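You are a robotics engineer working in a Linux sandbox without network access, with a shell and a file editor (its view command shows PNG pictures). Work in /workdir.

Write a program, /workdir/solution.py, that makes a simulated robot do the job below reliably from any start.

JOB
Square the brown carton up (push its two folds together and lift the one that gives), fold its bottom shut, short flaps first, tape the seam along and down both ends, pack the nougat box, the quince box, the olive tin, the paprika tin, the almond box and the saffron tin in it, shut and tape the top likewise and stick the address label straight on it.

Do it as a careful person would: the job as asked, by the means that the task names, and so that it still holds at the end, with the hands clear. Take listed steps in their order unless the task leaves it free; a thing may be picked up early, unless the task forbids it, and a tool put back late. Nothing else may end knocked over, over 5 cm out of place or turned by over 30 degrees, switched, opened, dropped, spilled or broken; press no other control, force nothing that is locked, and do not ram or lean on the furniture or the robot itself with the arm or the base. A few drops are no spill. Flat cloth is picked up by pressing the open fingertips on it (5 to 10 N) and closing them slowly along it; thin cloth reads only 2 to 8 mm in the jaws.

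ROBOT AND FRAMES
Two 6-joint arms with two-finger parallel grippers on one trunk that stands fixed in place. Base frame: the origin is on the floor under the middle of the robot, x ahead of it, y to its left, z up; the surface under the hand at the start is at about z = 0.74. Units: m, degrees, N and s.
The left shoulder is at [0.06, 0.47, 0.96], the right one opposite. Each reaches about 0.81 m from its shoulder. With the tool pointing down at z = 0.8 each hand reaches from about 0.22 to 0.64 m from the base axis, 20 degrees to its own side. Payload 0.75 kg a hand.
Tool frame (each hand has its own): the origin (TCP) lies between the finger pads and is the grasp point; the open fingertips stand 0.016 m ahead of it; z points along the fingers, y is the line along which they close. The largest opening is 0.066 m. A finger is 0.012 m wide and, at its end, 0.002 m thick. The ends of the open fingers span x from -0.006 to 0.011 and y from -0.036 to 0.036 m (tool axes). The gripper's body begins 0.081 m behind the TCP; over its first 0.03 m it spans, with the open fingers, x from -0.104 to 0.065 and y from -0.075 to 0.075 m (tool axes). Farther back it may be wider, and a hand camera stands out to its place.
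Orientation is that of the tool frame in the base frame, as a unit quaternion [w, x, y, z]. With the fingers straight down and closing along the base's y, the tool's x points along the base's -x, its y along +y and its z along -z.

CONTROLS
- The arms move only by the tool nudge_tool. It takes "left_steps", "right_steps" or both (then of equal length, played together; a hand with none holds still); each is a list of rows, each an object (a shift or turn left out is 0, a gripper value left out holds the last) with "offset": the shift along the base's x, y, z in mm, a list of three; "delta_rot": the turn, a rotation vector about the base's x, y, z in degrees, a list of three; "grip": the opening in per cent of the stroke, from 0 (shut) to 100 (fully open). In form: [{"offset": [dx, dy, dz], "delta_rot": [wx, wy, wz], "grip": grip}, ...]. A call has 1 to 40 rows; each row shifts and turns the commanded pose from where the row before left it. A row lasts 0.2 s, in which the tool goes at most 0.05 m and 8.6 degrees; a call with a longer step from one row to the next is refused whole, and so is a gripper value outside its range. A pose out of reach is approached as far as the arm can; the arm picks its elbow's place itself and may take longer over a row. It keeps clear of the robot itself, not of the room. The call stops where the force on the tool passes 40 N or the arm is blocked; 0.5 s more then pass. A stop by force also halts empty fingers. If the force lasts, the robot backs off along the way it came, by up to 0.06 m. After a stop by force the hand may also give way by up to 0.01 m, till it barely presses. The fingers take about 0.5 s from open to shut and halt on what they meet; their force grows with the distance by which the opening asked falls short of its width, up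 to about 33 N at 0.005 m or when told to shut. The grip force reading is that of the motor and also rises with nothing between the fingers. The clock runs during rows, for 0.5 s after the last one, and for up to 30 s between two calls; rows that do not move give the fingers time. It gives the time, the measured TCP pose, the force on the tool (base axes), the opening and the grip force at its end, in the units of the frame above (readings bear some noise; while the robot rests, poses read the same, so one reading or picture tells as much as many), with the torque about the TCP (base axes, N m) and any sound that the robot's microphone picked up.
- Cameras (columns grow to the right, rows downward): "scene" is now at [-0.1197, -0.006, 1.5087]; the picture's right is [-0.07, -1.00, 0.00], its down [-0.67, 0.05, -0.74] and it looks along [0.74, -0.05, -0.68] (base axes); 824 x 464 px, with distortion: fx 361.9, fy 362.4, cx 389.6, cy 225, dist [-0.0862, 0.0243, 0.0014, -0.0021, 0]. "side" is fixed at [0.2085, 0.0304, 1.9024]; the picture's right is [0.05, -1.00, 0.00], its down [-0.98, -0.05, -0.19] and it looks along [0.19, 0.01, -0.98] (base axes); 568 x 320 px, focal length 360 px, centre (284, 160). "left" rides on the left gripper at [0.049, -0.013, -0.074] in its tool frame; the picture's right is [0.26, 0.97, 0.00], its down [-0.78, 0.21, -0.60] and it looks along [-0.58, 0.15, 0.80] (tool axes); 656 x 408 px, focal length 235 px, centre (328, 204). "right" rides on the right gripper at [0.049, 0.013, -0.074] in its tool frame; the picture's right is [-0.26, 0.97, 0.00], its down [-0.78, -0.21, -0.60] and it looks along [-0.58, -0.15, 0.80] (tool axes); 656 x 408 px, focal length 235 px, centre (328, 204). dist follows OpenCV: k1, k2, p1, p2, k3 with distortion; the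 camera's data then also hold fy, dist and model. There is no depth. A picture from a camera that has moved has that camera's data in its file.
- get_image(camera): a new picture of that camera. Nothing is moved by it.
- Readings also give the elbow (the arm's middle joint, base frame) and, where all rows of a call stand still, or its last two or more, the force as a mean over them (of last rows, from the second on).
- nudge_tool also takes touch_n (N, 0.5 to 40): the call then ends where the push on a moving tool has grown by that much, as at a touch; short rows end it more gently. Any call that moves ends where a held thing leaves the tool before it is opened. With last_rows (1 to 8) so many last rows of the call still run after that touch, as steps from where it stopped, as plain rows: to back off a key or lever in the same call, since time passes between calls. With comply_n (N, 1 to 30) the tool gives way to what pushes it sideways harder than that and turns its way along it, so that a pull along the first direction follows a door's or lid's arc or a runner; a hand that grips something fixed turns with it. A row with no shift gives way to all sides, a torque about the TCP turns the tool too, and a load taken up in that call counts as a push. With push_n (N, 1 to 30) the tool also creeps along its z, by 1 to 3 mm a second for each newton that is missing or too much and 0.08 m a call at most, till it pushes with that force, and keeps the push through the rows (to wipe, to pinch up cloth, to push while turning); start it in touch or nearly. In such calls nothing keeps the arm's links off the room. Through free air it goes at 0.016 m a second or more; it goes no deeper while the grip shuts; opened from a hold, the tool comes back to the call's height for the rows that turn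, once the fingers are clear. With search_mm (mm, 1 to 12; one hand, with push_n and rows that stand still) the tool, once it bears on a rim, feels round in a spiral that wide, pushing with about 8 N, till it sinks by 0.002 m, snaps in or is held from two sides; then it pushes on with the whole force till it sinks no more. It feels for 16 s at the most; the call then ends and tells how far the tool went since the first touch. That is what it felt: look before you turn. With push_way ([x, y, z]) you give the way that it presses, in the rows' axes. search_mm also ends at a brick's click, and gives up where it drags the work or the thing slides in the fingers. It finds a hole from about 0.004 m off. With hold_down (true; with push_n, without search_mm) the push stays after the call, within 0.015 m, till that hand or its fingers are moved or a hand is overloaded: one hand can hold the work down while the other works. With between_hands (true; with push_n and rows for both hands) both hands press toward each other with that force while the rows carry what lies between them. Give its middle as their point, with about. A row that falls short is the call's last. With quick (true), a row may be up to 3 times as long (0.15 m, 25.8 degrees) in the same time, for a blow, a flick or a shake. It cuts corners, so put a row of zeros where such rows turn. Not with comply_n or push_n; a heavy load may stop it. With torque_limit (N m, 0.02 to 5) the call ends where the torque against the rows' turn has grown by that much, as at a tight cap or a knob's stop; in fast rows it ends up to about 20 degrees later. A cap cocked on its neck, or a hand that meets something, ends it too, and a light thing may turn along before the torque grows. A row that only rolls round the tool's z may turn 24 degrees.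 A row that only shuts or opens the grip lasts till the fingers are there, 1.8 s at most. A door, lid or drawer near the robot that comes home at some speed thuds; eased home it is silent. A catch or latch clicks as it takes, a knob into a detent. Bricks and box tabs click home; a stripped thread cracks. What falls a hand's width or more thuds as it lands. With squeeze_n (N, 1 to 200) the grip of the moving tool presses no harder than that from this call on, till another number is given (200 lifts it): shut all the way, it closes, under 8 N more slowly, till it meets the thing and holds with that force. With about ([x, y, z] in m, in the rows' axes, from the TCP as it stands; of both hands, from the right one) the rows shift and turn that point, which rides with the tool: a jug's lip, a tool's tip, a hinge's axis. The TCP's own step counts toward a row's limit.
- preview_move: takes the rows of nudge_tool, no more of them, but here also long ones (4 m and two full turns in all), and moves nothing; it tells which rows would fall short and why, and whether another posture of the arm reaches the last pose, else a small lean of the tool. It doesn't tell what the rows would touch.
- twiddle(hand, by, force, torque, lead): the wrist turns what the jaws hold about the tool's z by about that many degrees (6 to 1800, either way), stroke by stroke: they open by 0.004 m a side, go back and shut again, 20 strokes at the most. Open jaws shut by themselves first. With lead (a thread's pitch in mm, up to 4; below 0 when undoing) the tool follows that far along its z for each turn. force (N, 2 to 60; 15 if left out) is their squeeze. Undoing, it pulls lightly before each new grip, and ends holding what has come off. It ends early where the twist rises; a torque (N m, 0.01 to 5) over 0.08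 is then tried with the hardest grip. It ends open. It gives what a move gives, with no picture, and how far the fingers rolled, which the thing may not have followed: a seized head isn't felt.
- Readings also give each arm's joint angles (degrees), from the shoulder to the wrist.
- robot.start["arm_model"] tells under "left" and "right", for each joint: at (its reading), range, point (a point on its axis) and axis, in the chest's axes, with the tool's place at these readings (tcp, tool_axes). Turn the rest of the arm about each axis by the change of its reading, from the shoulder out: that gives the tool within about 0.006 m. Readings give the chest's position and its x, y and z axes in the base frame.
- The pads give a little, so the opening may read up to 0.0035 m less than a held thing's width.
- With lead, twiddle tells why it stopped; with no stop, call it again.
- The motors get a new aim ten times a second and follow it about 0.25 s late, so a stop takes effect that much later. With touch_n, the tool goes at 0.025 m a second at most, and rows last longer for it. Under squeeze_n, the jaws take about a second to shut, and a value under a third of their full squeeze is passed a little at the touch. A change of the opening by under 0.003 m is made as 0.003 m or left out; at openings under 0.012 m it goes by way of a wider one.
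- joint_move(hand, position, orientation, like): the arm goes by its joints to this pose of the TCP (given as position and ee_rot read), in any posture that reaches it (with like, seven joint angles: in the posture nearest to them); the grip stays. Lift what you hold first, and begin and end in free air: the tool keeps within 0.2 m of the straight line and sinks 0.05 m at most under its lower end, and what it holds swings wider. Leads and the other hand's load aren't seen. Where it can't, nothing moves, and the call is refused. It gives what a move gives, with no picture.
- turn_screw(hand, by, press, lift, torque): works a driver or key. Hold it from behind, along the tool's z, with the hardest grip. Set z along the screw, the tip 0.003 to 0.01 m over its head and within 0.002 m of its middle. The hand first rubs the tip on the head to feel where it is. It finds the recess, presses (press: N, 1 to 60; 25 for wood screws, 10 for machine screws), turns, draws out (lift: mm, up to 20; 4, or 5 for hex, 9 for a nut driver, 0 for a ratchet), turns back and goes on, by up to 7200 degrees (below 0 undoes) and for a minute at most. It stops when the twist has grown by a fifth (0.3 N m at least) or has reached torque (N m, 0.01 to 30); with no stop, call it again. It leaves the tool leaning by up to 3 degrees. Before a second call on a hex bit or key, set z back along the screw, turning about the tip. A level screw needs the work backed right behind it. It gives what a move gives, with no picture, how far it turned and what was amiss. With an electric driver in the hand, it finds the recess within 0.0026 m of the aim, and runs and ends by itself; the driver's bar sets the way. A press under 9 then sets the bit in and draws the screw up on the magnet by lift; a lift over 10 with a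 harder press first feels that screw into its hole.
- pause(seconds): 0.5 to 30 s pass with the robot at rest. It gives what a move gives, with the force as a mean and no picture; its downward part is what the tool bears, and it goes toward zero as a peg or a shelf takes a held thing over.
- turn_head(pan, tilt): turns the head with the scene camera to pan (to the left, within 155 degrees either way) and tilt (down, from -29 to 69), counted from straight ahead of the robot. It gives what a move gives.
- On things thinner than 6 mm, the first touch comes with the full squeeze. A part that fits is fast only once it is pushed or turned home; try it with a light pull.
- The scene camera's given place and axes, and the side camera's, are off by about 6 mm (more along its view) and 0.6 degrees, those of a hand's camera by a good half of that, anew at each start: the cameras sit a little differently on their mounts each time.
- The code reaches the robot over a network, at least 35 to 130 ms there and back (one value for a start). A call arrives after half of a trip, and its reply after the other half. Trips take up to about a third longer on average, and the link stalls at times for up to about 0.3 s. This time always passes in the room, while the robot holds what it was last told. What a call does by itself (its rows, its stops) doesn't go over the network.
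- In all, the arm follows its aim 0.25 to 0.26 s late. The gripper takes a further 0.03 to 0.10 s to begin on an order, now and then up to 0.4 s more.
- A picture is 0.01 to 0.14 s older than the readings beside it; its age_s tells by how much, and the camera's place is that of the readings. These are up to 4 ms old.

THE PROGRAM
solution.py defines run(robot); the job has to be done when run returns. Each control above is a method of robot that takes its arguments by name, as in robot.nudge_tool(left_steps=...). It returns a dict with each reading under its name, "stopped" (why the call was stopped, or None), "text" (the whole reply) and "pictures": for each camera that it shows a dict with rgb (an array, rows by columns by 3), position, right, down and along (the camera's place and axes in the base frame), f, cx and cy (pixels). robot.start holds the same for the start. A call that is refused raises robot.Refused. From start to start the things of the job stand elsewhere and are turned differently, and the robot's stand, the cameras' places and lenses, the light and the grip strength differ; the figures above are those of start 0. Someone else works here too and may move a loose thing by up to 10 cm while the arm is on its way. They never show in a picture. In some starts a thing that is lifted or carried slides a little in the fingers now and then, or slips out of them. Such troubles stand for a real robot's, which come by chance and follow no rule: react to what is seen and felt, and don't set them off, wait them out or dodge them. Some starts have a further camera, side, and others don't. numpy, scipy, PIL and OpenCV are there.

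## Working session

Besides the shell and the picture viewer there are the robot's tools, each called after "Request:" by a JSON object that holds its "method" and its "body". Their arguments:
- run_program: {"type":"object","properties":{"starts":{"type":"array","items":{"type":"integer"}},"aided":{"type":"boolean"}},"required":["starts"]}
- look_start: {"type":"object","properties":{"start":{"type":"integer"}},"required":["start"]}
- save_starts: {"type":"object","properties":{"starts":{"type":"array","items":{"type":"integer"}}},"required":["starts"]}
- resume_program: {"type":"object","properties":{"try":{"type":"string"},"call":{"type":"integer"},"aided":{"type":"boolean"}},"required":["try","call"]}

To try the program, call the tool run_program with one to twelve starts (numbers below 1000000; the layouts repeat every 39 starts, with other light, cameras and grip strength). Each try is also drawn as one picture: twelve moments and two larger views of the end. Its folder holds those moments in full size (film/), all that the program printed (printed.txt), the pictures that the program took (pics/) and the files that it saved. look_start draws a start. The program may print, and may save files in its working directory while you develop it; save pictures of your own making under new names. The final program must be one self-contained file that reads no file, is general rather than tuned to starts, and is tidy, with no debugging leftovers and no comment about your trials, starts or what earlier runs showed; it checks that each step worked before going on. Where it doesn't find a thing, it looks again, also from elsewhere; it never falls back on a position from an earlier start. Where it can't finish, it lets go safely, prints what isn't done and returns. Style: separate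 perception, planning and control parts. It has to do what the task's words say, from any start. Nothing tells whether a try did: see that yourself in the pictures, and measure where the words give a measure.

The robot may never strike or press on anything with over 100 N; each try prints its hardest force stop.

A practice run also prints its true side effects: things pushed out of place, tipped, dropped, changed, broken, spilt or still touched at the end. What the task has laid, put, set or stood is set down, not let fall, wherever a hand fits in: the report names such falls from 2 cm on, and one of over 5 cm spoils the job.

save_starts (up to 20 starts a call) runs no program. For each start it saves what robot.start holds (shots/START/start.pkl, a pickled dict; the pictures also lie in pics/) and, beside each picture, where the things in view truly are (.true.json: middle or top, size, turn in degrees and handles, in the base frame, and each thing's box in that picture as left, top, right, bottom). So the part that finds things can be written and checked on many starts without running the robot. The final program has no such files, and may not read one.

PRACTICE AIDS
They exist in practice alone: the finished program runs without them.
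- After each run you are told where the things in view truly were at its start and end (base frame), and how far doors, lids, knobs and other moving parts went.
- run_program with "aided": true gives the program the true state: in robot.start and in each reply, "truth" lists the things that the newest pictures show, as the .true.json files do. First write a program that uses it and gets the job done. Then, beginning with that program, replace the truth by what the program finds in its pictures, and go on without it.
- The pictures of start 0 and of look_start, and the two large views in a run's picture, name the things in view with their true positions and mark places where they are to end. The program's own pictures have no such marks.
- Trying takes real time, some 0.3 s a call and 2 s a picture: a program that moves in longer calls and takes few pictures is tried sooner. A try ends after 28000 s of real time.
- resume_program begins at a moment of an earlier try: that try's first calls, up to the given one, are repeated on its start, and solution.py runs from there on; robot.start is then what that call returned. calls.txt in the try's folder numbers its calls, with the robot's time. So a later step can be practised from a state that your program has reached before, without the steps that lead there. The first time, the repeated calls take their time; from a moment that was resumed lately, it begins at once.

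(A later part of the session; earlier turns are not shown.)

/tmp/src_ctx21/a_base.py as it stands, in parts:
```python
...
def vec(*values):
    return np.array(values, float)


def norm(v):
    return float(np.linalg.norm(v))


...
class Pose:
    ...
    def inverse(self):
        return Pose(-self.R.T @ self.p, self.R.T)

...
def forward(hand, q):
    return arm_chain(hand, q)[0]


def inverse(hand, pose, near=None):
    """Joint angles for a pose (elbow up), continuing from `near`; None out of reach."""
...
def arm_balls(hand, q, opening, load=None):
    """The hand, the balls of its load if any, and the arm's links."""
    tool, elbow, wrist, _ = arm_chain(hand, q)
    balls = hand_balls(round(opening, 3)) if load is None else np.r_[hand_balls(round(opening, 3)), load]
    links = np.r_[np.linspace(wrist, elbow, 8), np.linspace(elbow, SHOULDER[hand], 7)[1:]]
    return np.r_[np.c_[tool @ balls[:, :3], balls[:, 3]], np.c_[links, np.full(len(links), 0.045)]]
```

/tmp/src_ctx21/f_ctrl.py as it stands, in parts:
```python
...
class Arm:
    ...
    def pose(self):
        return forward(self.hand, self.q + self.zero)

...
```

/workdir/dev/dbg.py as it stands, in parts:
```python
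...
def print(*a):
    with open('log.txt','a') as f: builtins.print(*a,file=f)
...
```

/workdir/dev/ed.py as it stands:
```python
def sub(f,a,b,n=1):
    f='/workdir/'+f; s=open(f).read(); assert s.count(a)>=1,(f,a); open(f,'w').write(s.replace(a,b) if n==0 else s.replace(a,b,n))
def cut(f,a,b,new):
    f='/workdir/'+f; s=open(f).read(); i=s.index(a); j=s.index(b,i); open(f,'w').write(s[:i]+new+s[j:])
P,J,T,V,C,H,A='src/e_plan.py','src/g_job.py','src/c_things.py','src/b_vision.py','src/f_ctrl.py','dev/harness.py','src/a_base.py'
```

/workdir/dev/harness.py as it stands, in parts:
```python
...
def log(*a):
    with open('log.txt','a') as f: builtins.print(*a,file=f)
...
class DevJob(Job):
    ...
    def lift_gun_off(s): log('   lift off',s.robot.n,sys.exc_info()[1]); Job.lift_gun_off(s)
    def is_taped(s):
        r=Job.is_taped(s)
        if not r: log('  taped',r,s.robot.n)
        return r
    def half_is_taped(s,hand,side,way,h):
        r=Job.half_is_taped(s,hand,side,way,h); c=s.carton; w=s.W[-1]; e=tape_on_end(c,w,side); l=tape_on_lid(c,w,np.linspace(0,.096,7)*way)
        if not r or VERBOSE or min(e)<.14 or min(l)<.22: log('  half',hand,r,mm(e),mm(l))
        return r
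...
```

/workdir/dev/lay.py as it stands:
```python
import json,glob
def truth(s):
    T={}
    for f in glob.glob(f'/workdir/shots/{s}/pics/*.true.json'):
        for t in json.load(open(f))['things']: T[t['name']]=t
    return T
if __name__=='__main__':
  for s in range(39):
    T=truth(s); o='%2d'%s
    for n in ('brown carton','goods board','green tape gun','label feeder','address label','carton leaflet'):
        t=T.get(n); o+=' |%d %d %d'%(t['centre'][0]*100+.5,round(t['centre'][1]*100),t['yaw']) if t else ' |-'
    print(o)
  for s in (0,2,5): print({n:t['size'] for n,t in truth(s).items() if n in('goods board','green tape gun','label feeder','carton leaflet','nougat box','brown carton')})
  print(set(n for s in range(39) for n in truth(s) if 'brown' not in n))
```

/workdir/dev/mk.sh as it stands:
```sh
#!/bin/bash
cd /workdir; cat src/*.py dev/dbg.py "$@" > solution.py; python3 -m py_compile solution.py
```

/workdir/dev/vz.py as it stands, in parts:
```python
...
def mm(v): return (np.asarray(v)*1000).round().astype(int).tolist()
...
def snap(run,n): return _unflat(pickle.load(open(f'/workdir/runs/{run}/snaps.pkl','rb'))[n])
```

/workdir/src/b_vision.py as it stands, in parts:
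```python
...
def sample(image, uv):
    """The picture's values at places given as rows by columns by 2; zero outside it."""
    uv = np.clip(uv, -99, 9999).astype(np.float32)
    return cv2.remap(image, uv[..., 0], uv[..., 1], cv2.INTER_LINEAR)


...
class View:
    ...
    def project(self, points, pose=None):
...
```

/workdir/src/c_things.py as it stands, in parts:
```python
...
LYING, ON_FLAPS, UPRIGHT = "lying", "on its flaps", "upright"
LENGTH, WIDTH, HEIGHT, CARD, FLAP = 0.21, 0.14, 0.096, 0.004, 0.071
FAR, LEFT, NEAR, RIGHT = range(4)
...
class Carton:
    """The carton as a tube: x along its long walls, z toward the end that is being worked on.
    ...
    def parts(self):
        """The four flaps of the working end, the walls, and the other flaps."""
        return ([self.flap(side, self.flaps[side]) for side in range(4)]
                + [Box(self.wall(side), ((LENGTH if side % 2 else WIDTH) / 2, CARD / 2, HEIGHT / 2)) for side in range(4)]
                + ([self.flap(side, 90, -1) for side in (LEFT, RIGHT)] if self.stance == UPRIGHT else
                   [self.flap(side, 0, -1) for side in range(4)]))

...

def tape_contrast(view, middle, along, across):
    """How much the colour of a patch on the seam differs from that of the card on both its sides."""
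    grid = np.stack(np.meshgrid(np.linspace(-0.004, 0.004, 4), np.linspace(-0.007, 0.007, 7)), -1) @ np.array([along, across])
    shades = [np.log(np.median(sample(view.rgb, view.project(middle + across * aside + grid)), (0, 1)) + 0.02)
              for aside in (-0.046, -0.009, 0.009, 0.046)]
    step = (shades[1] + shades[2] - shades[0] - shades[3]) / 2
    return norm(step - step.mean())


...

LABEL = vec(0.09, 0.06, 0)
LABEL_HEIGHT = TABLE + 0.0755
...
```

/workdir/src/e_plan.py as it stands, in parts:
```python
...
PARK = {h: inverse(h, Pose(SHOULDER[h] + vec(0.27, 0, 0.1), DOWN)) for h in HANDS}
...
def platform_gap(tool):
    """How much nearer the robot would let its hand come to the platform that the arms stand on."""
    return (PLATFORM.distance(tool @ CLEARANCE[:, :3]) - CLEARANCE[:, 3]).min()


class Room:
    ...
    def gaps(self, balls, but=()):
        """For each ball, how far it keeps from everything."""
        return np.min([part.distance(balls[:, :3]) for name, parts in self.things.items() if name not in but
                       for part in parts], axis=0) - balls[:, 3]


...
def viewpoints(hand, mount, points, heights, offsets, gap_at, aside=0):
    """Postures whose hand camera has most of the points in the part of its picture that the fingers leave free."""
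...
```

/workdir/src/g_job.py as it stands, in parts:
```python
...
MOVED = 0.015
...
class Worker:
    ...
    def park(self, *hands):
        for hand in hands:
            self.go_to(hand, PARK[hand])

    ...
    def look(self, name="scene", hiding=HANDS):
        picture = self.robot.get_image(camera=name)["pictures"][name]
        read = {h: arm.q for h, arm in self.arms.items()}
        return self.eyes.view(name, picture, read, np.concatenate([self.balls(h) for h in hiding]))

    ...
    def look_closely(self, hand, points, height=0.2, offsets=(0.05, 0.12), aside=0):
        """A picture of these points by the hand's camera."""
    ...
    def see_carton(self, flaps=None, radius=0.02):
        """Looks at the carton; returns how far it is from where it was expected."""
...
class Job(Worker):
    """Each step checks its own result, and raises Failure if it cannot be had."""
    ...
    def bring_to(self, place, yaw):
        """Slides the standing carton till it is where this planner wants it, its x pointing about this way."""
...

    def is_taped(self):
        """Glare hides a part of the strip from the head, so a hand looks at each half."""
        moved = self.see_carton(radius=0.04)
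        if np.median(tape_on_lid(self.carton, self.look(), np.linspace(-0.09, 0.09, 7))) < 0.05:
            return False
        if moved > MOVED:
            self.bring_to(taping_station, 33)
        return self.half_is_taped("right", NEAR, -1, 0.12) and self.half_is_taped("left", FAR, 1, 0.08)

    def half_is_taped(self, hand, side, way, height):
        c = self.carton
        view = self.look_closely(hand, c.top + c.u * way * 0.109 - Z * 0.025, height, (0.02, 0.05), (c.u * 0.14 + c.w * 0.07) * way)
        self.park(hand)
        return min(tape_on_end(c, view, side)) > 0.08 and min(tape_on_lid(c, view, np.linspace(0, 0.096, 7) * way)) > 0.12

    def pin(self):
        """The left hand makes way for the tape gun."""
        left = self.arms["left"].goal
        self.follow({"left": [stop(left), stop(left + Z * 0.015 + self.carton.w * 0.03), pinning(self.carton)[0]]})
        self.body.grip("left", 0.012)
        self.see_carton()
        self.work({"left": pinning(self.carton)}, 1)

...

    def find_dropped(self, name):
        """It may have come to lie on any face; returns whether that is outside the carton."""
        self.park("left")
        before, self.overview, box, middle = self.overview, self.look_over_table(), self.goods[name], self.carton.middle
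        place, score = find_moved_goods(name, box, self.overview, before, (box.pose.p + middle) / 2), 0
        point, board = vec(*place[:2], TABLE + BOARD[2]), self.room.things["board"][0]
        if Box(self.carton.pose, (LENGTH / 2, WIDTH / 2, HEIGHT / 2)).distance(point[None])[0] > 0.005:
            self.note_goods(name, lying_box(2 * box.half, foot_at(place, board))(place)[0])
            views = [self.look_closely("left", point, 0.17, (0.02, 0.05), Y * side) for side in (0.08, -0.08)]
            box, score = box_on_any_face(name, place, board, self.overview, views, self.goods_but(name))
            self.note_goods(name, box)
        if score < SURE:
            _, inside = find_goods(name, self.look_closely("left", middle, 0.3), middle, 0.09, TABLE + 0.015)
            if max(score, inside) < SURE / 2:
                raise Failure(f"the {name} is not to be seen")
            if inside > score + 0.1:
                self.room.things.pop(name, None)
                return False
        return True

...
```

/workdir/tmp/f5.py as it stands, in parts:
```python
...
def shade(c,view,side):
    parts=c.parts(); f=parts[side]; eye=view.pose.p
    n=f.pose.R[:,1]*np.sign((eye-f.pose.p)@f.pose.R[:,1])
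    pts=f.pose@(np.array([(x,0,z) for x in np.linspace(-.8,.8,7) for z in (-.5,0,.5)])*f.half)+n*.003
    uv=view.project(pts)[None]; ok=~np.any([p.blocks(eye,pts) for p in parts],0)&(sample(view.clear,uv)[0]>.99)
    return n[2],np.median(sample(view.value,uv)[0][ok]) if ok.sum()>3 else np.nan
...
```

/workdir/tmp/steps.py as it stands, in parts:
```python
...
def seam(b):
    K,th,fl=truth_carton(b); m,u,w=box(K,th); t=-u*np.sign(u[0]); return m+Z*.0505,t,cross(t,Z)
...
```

View /workdir/tmp/a.png

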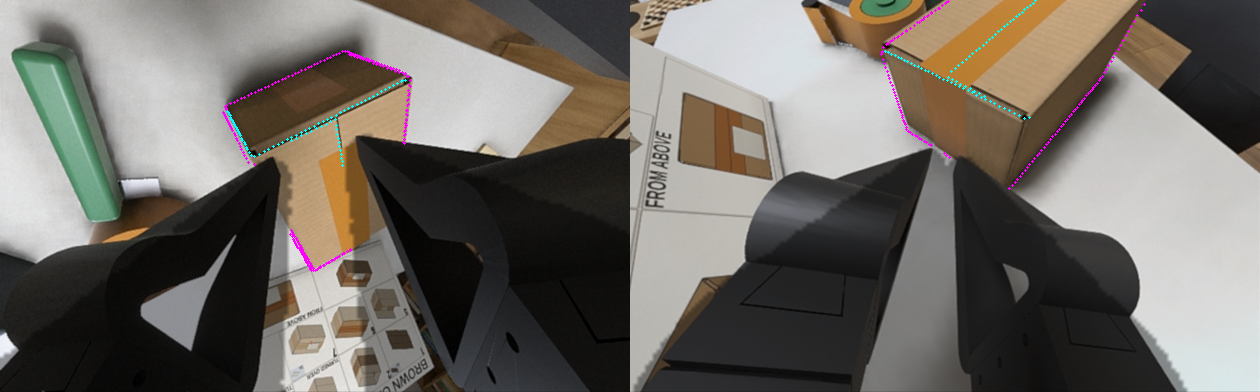

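```bash
cd /workdir && export PYTHONPATH=dev:tmp:$PYTHONPATH OMP_NUM_THREADS=1 && python3 - <<'E'
from ed import *
cut(T,'def tape_contrast','LABEL = vec','''def tape_contrast(view, middle, along, across, sheen=0):
    """How much the colour of a patch on the seam differs from that of the card on both its sides; with sheen, its brightness too."""
    grid = np.stack(np.meshgrid(np.linspace(-0.004, 0.004, 4), np.linspace(-0.007, 0.007, 7)), -1) @ np.array([along, across])
    shades = [np.log(np.median(sample(view.rgb, view.project(middle + across * aside + grid)), (0, 1)) + 0.02)
              for aside in (-0.046, -0.009, 0.009, 0.046)]
    step = (shades[1] + shades[2] - shades[0] - shades[3]) / 2
    return np.hypot(norm(step - step.mean()), sheen * step.mean())


def tape_on_lid(carton, view, places):
    """How plainly the tape shows at the worst of these places along the seam."""
    return min(tape_contrast(view, carton.top + carton.u * along, carton.u, carton.w) for along in places)


def tape_on_end(carton, view, side):
    """Likewise, from the edge of this end down; the near one is in the shade."""
    wall = carton.wall(side)
    return min(tape_contrast(view, wall @ vec(0, CARD / 2, HEIGHT / 2 - depth), Z, wall.R[:, 0], side == NEAR)
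               for depth in (0.01, 0.018, 0.03))


''')
cut(J,'    def is_taped(self):','    def pin(self)','''    def is_taped(self):
        """Glare and the carton itself hide parts of the strip from the head, so the hands look at these."""
        moved, view = self.see_carton(radius=0.04), self.look()
        if min(tape_on_lid(self.carton, view, (-0.016, 0, 0.016)), tape_on_end(self.carton, view, NEAR)) < 0.05:
            return False
        if moved > MOVED:
            self.bring_to(taping_station, 33)
        c, places = self.carton, np.linspace(0.032, 0.096, 5)
        if tape_on_lid(c, self.look_at_end("right", -1, (0.1, 0.07), 0.13), -places) < 0.12:
            return False
        view = self.look_at_end("left", 1, (0.165, 0.07), 0.07)
        return tape_on_lid(c, view, places) > 0.12 and tape_on_end(c, view, FAR) > 0.08

    def look_at_end(self, hand, way, offset, height):
        c = self.carton
        points = [c.top + c.u * way * along + c.w * aside - Z * depth
                  for along, depth in ((0.03, 0), (0.109, 0), (0.109, 0.035)) for aside in (-0.055, 0, 0.055)]
        view = self.look_closely(hand, points, height, (0.02, 0.05), way * (c.u * offset[0] + c.w * offset[1]))
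        self.park(hand)
        return view

''')
cut(H,'    def is_taped(s):','    def find_dropped','''    def is_taped(s):
        n=len(s.V); r=Job.is_taped(s); c=s.carton; o=[]; P=np.linspace(.032,.096,5)
        for w in s.W[-min(3,len(s.V)-n-1):]:
            o+=[w.name[0]]+mm([tape_on_lid(c,w,(-.016,0,.016)),tape_on_end(c,w,NEAR)] if w.name=='scene' else [tape_on_lid(c,w,-P)] if w.name=='right' else [tape_on_lid(c,w,P),tape_on_end(c,w,FAR)])
        log('  taped',r,s.robot.n,*o)
        return r
''')
E
cat > tmp/v9.py <<'E'
from vz import *
s=snap('118_start335',160); room=s['room']; eyes=s['eyes']
def n(c,hand,way,offset,h):
    room.things['carton']=c.parts()
    def gap(P):
        b=np.concatenate([arm_balls(hand,q,.012) for q in P]); return room.gaps(b).min()
    P=np.array([c.top + c.u * way * along + c.w * aside - Z * depth for along, depth in ((0.03, 0), (0.109, 0), (0.109, 0.035)) for aside in (-0.055, 0, 0.055)])
    Q=viewpoints(hand,eyes.mounts[hand],P,(h,h+.05),(.02,.05),gap,way*(c.u*offset[0]+c.w*offset[1]))
    if not Q: return 0
    q=min(Q,key=lambda q:norm(q-PARK[hand])); cam=forward(hand,q)@eyes.mounts[hand]; x,y,z=(cam.inverse()@P).T
    return len(Q),int(((np.abs(x)<1.25*z)&(np.abs(y+.43*z)<.38*z)).sum()),mm(c.pose.inverse()@cam.p-(0,0,HEIGHT/2)),round(1000*platform_gap(forward(hand,q)))
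for st in (ON_FLAPS,UPRIGHT):
  for x in ((.37,-.06,28),(.37,-.09,28),(.355,-.09,33),(.355,-.135,39),(.4,0,22),(.38,-.1,22)):
    c=Carton(*x,90,st,(90,)*4); print(st[:2],x,n(c,'right',-1,(.1,.07),.13),n(c,'left',1,(.165,.07),.07))
E
python3 tmp/v9.py
```

```text
on (0.37, -0.06, 28) (87, 9, [-153, -110, 170], 207) (40, 9, [214, 107, 110], 294)
on (0.37, -0.09, 28) (90, 9, [-153, -110, 170], 207) (32, 9, [214, 107, 110], 294)
on (0.355, -0.09, 33) (102, 9, [-163, -69, 170], 193) (54, 9, [218, 110, 110], 268)
on (0.355, -0.135, 39) (111, 9, [-171, -53, 170], 194) (66, 9, [222, 113, 110], 254)
on (0.4, 0, 22) (85, 9, [-149, -107, 170], 219) (13, 9, [211, 103, 110], 332)
on (0.38, -0.1, 22) (95, 9, [-149, -107, 170], 207) (8, 9, [211, 103, 110], 313)
up (0.37, -0.06, 28) (73, 9, [-153, -110, 170], 156) (37, 9, [214, 107, 110], 271)
up (0.37, -0.09, 28) (78, 9, [-163, -68, 170], 141) (32, 9, [214, 107, 110], 271)
up (0.355, -0.09, 33) (90, 9, [-163, -69, 170], 138) (48, 9, [218, 110, 110], 245)
up (0.355, -0.135, 39) (104, 9, [-165, -117, 170], 154) (63, 9, [222, 113, 110], 231)
up (0.4, 0, 22) (70, 9, [-149, -107, 170], 170) (14, 9, [254, 120, 110], 309)
up (0.38, -0.1, 22) (79, 9, [-134, -59, 170], 150) (8, 9, [254, 120, 110], 289)
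```

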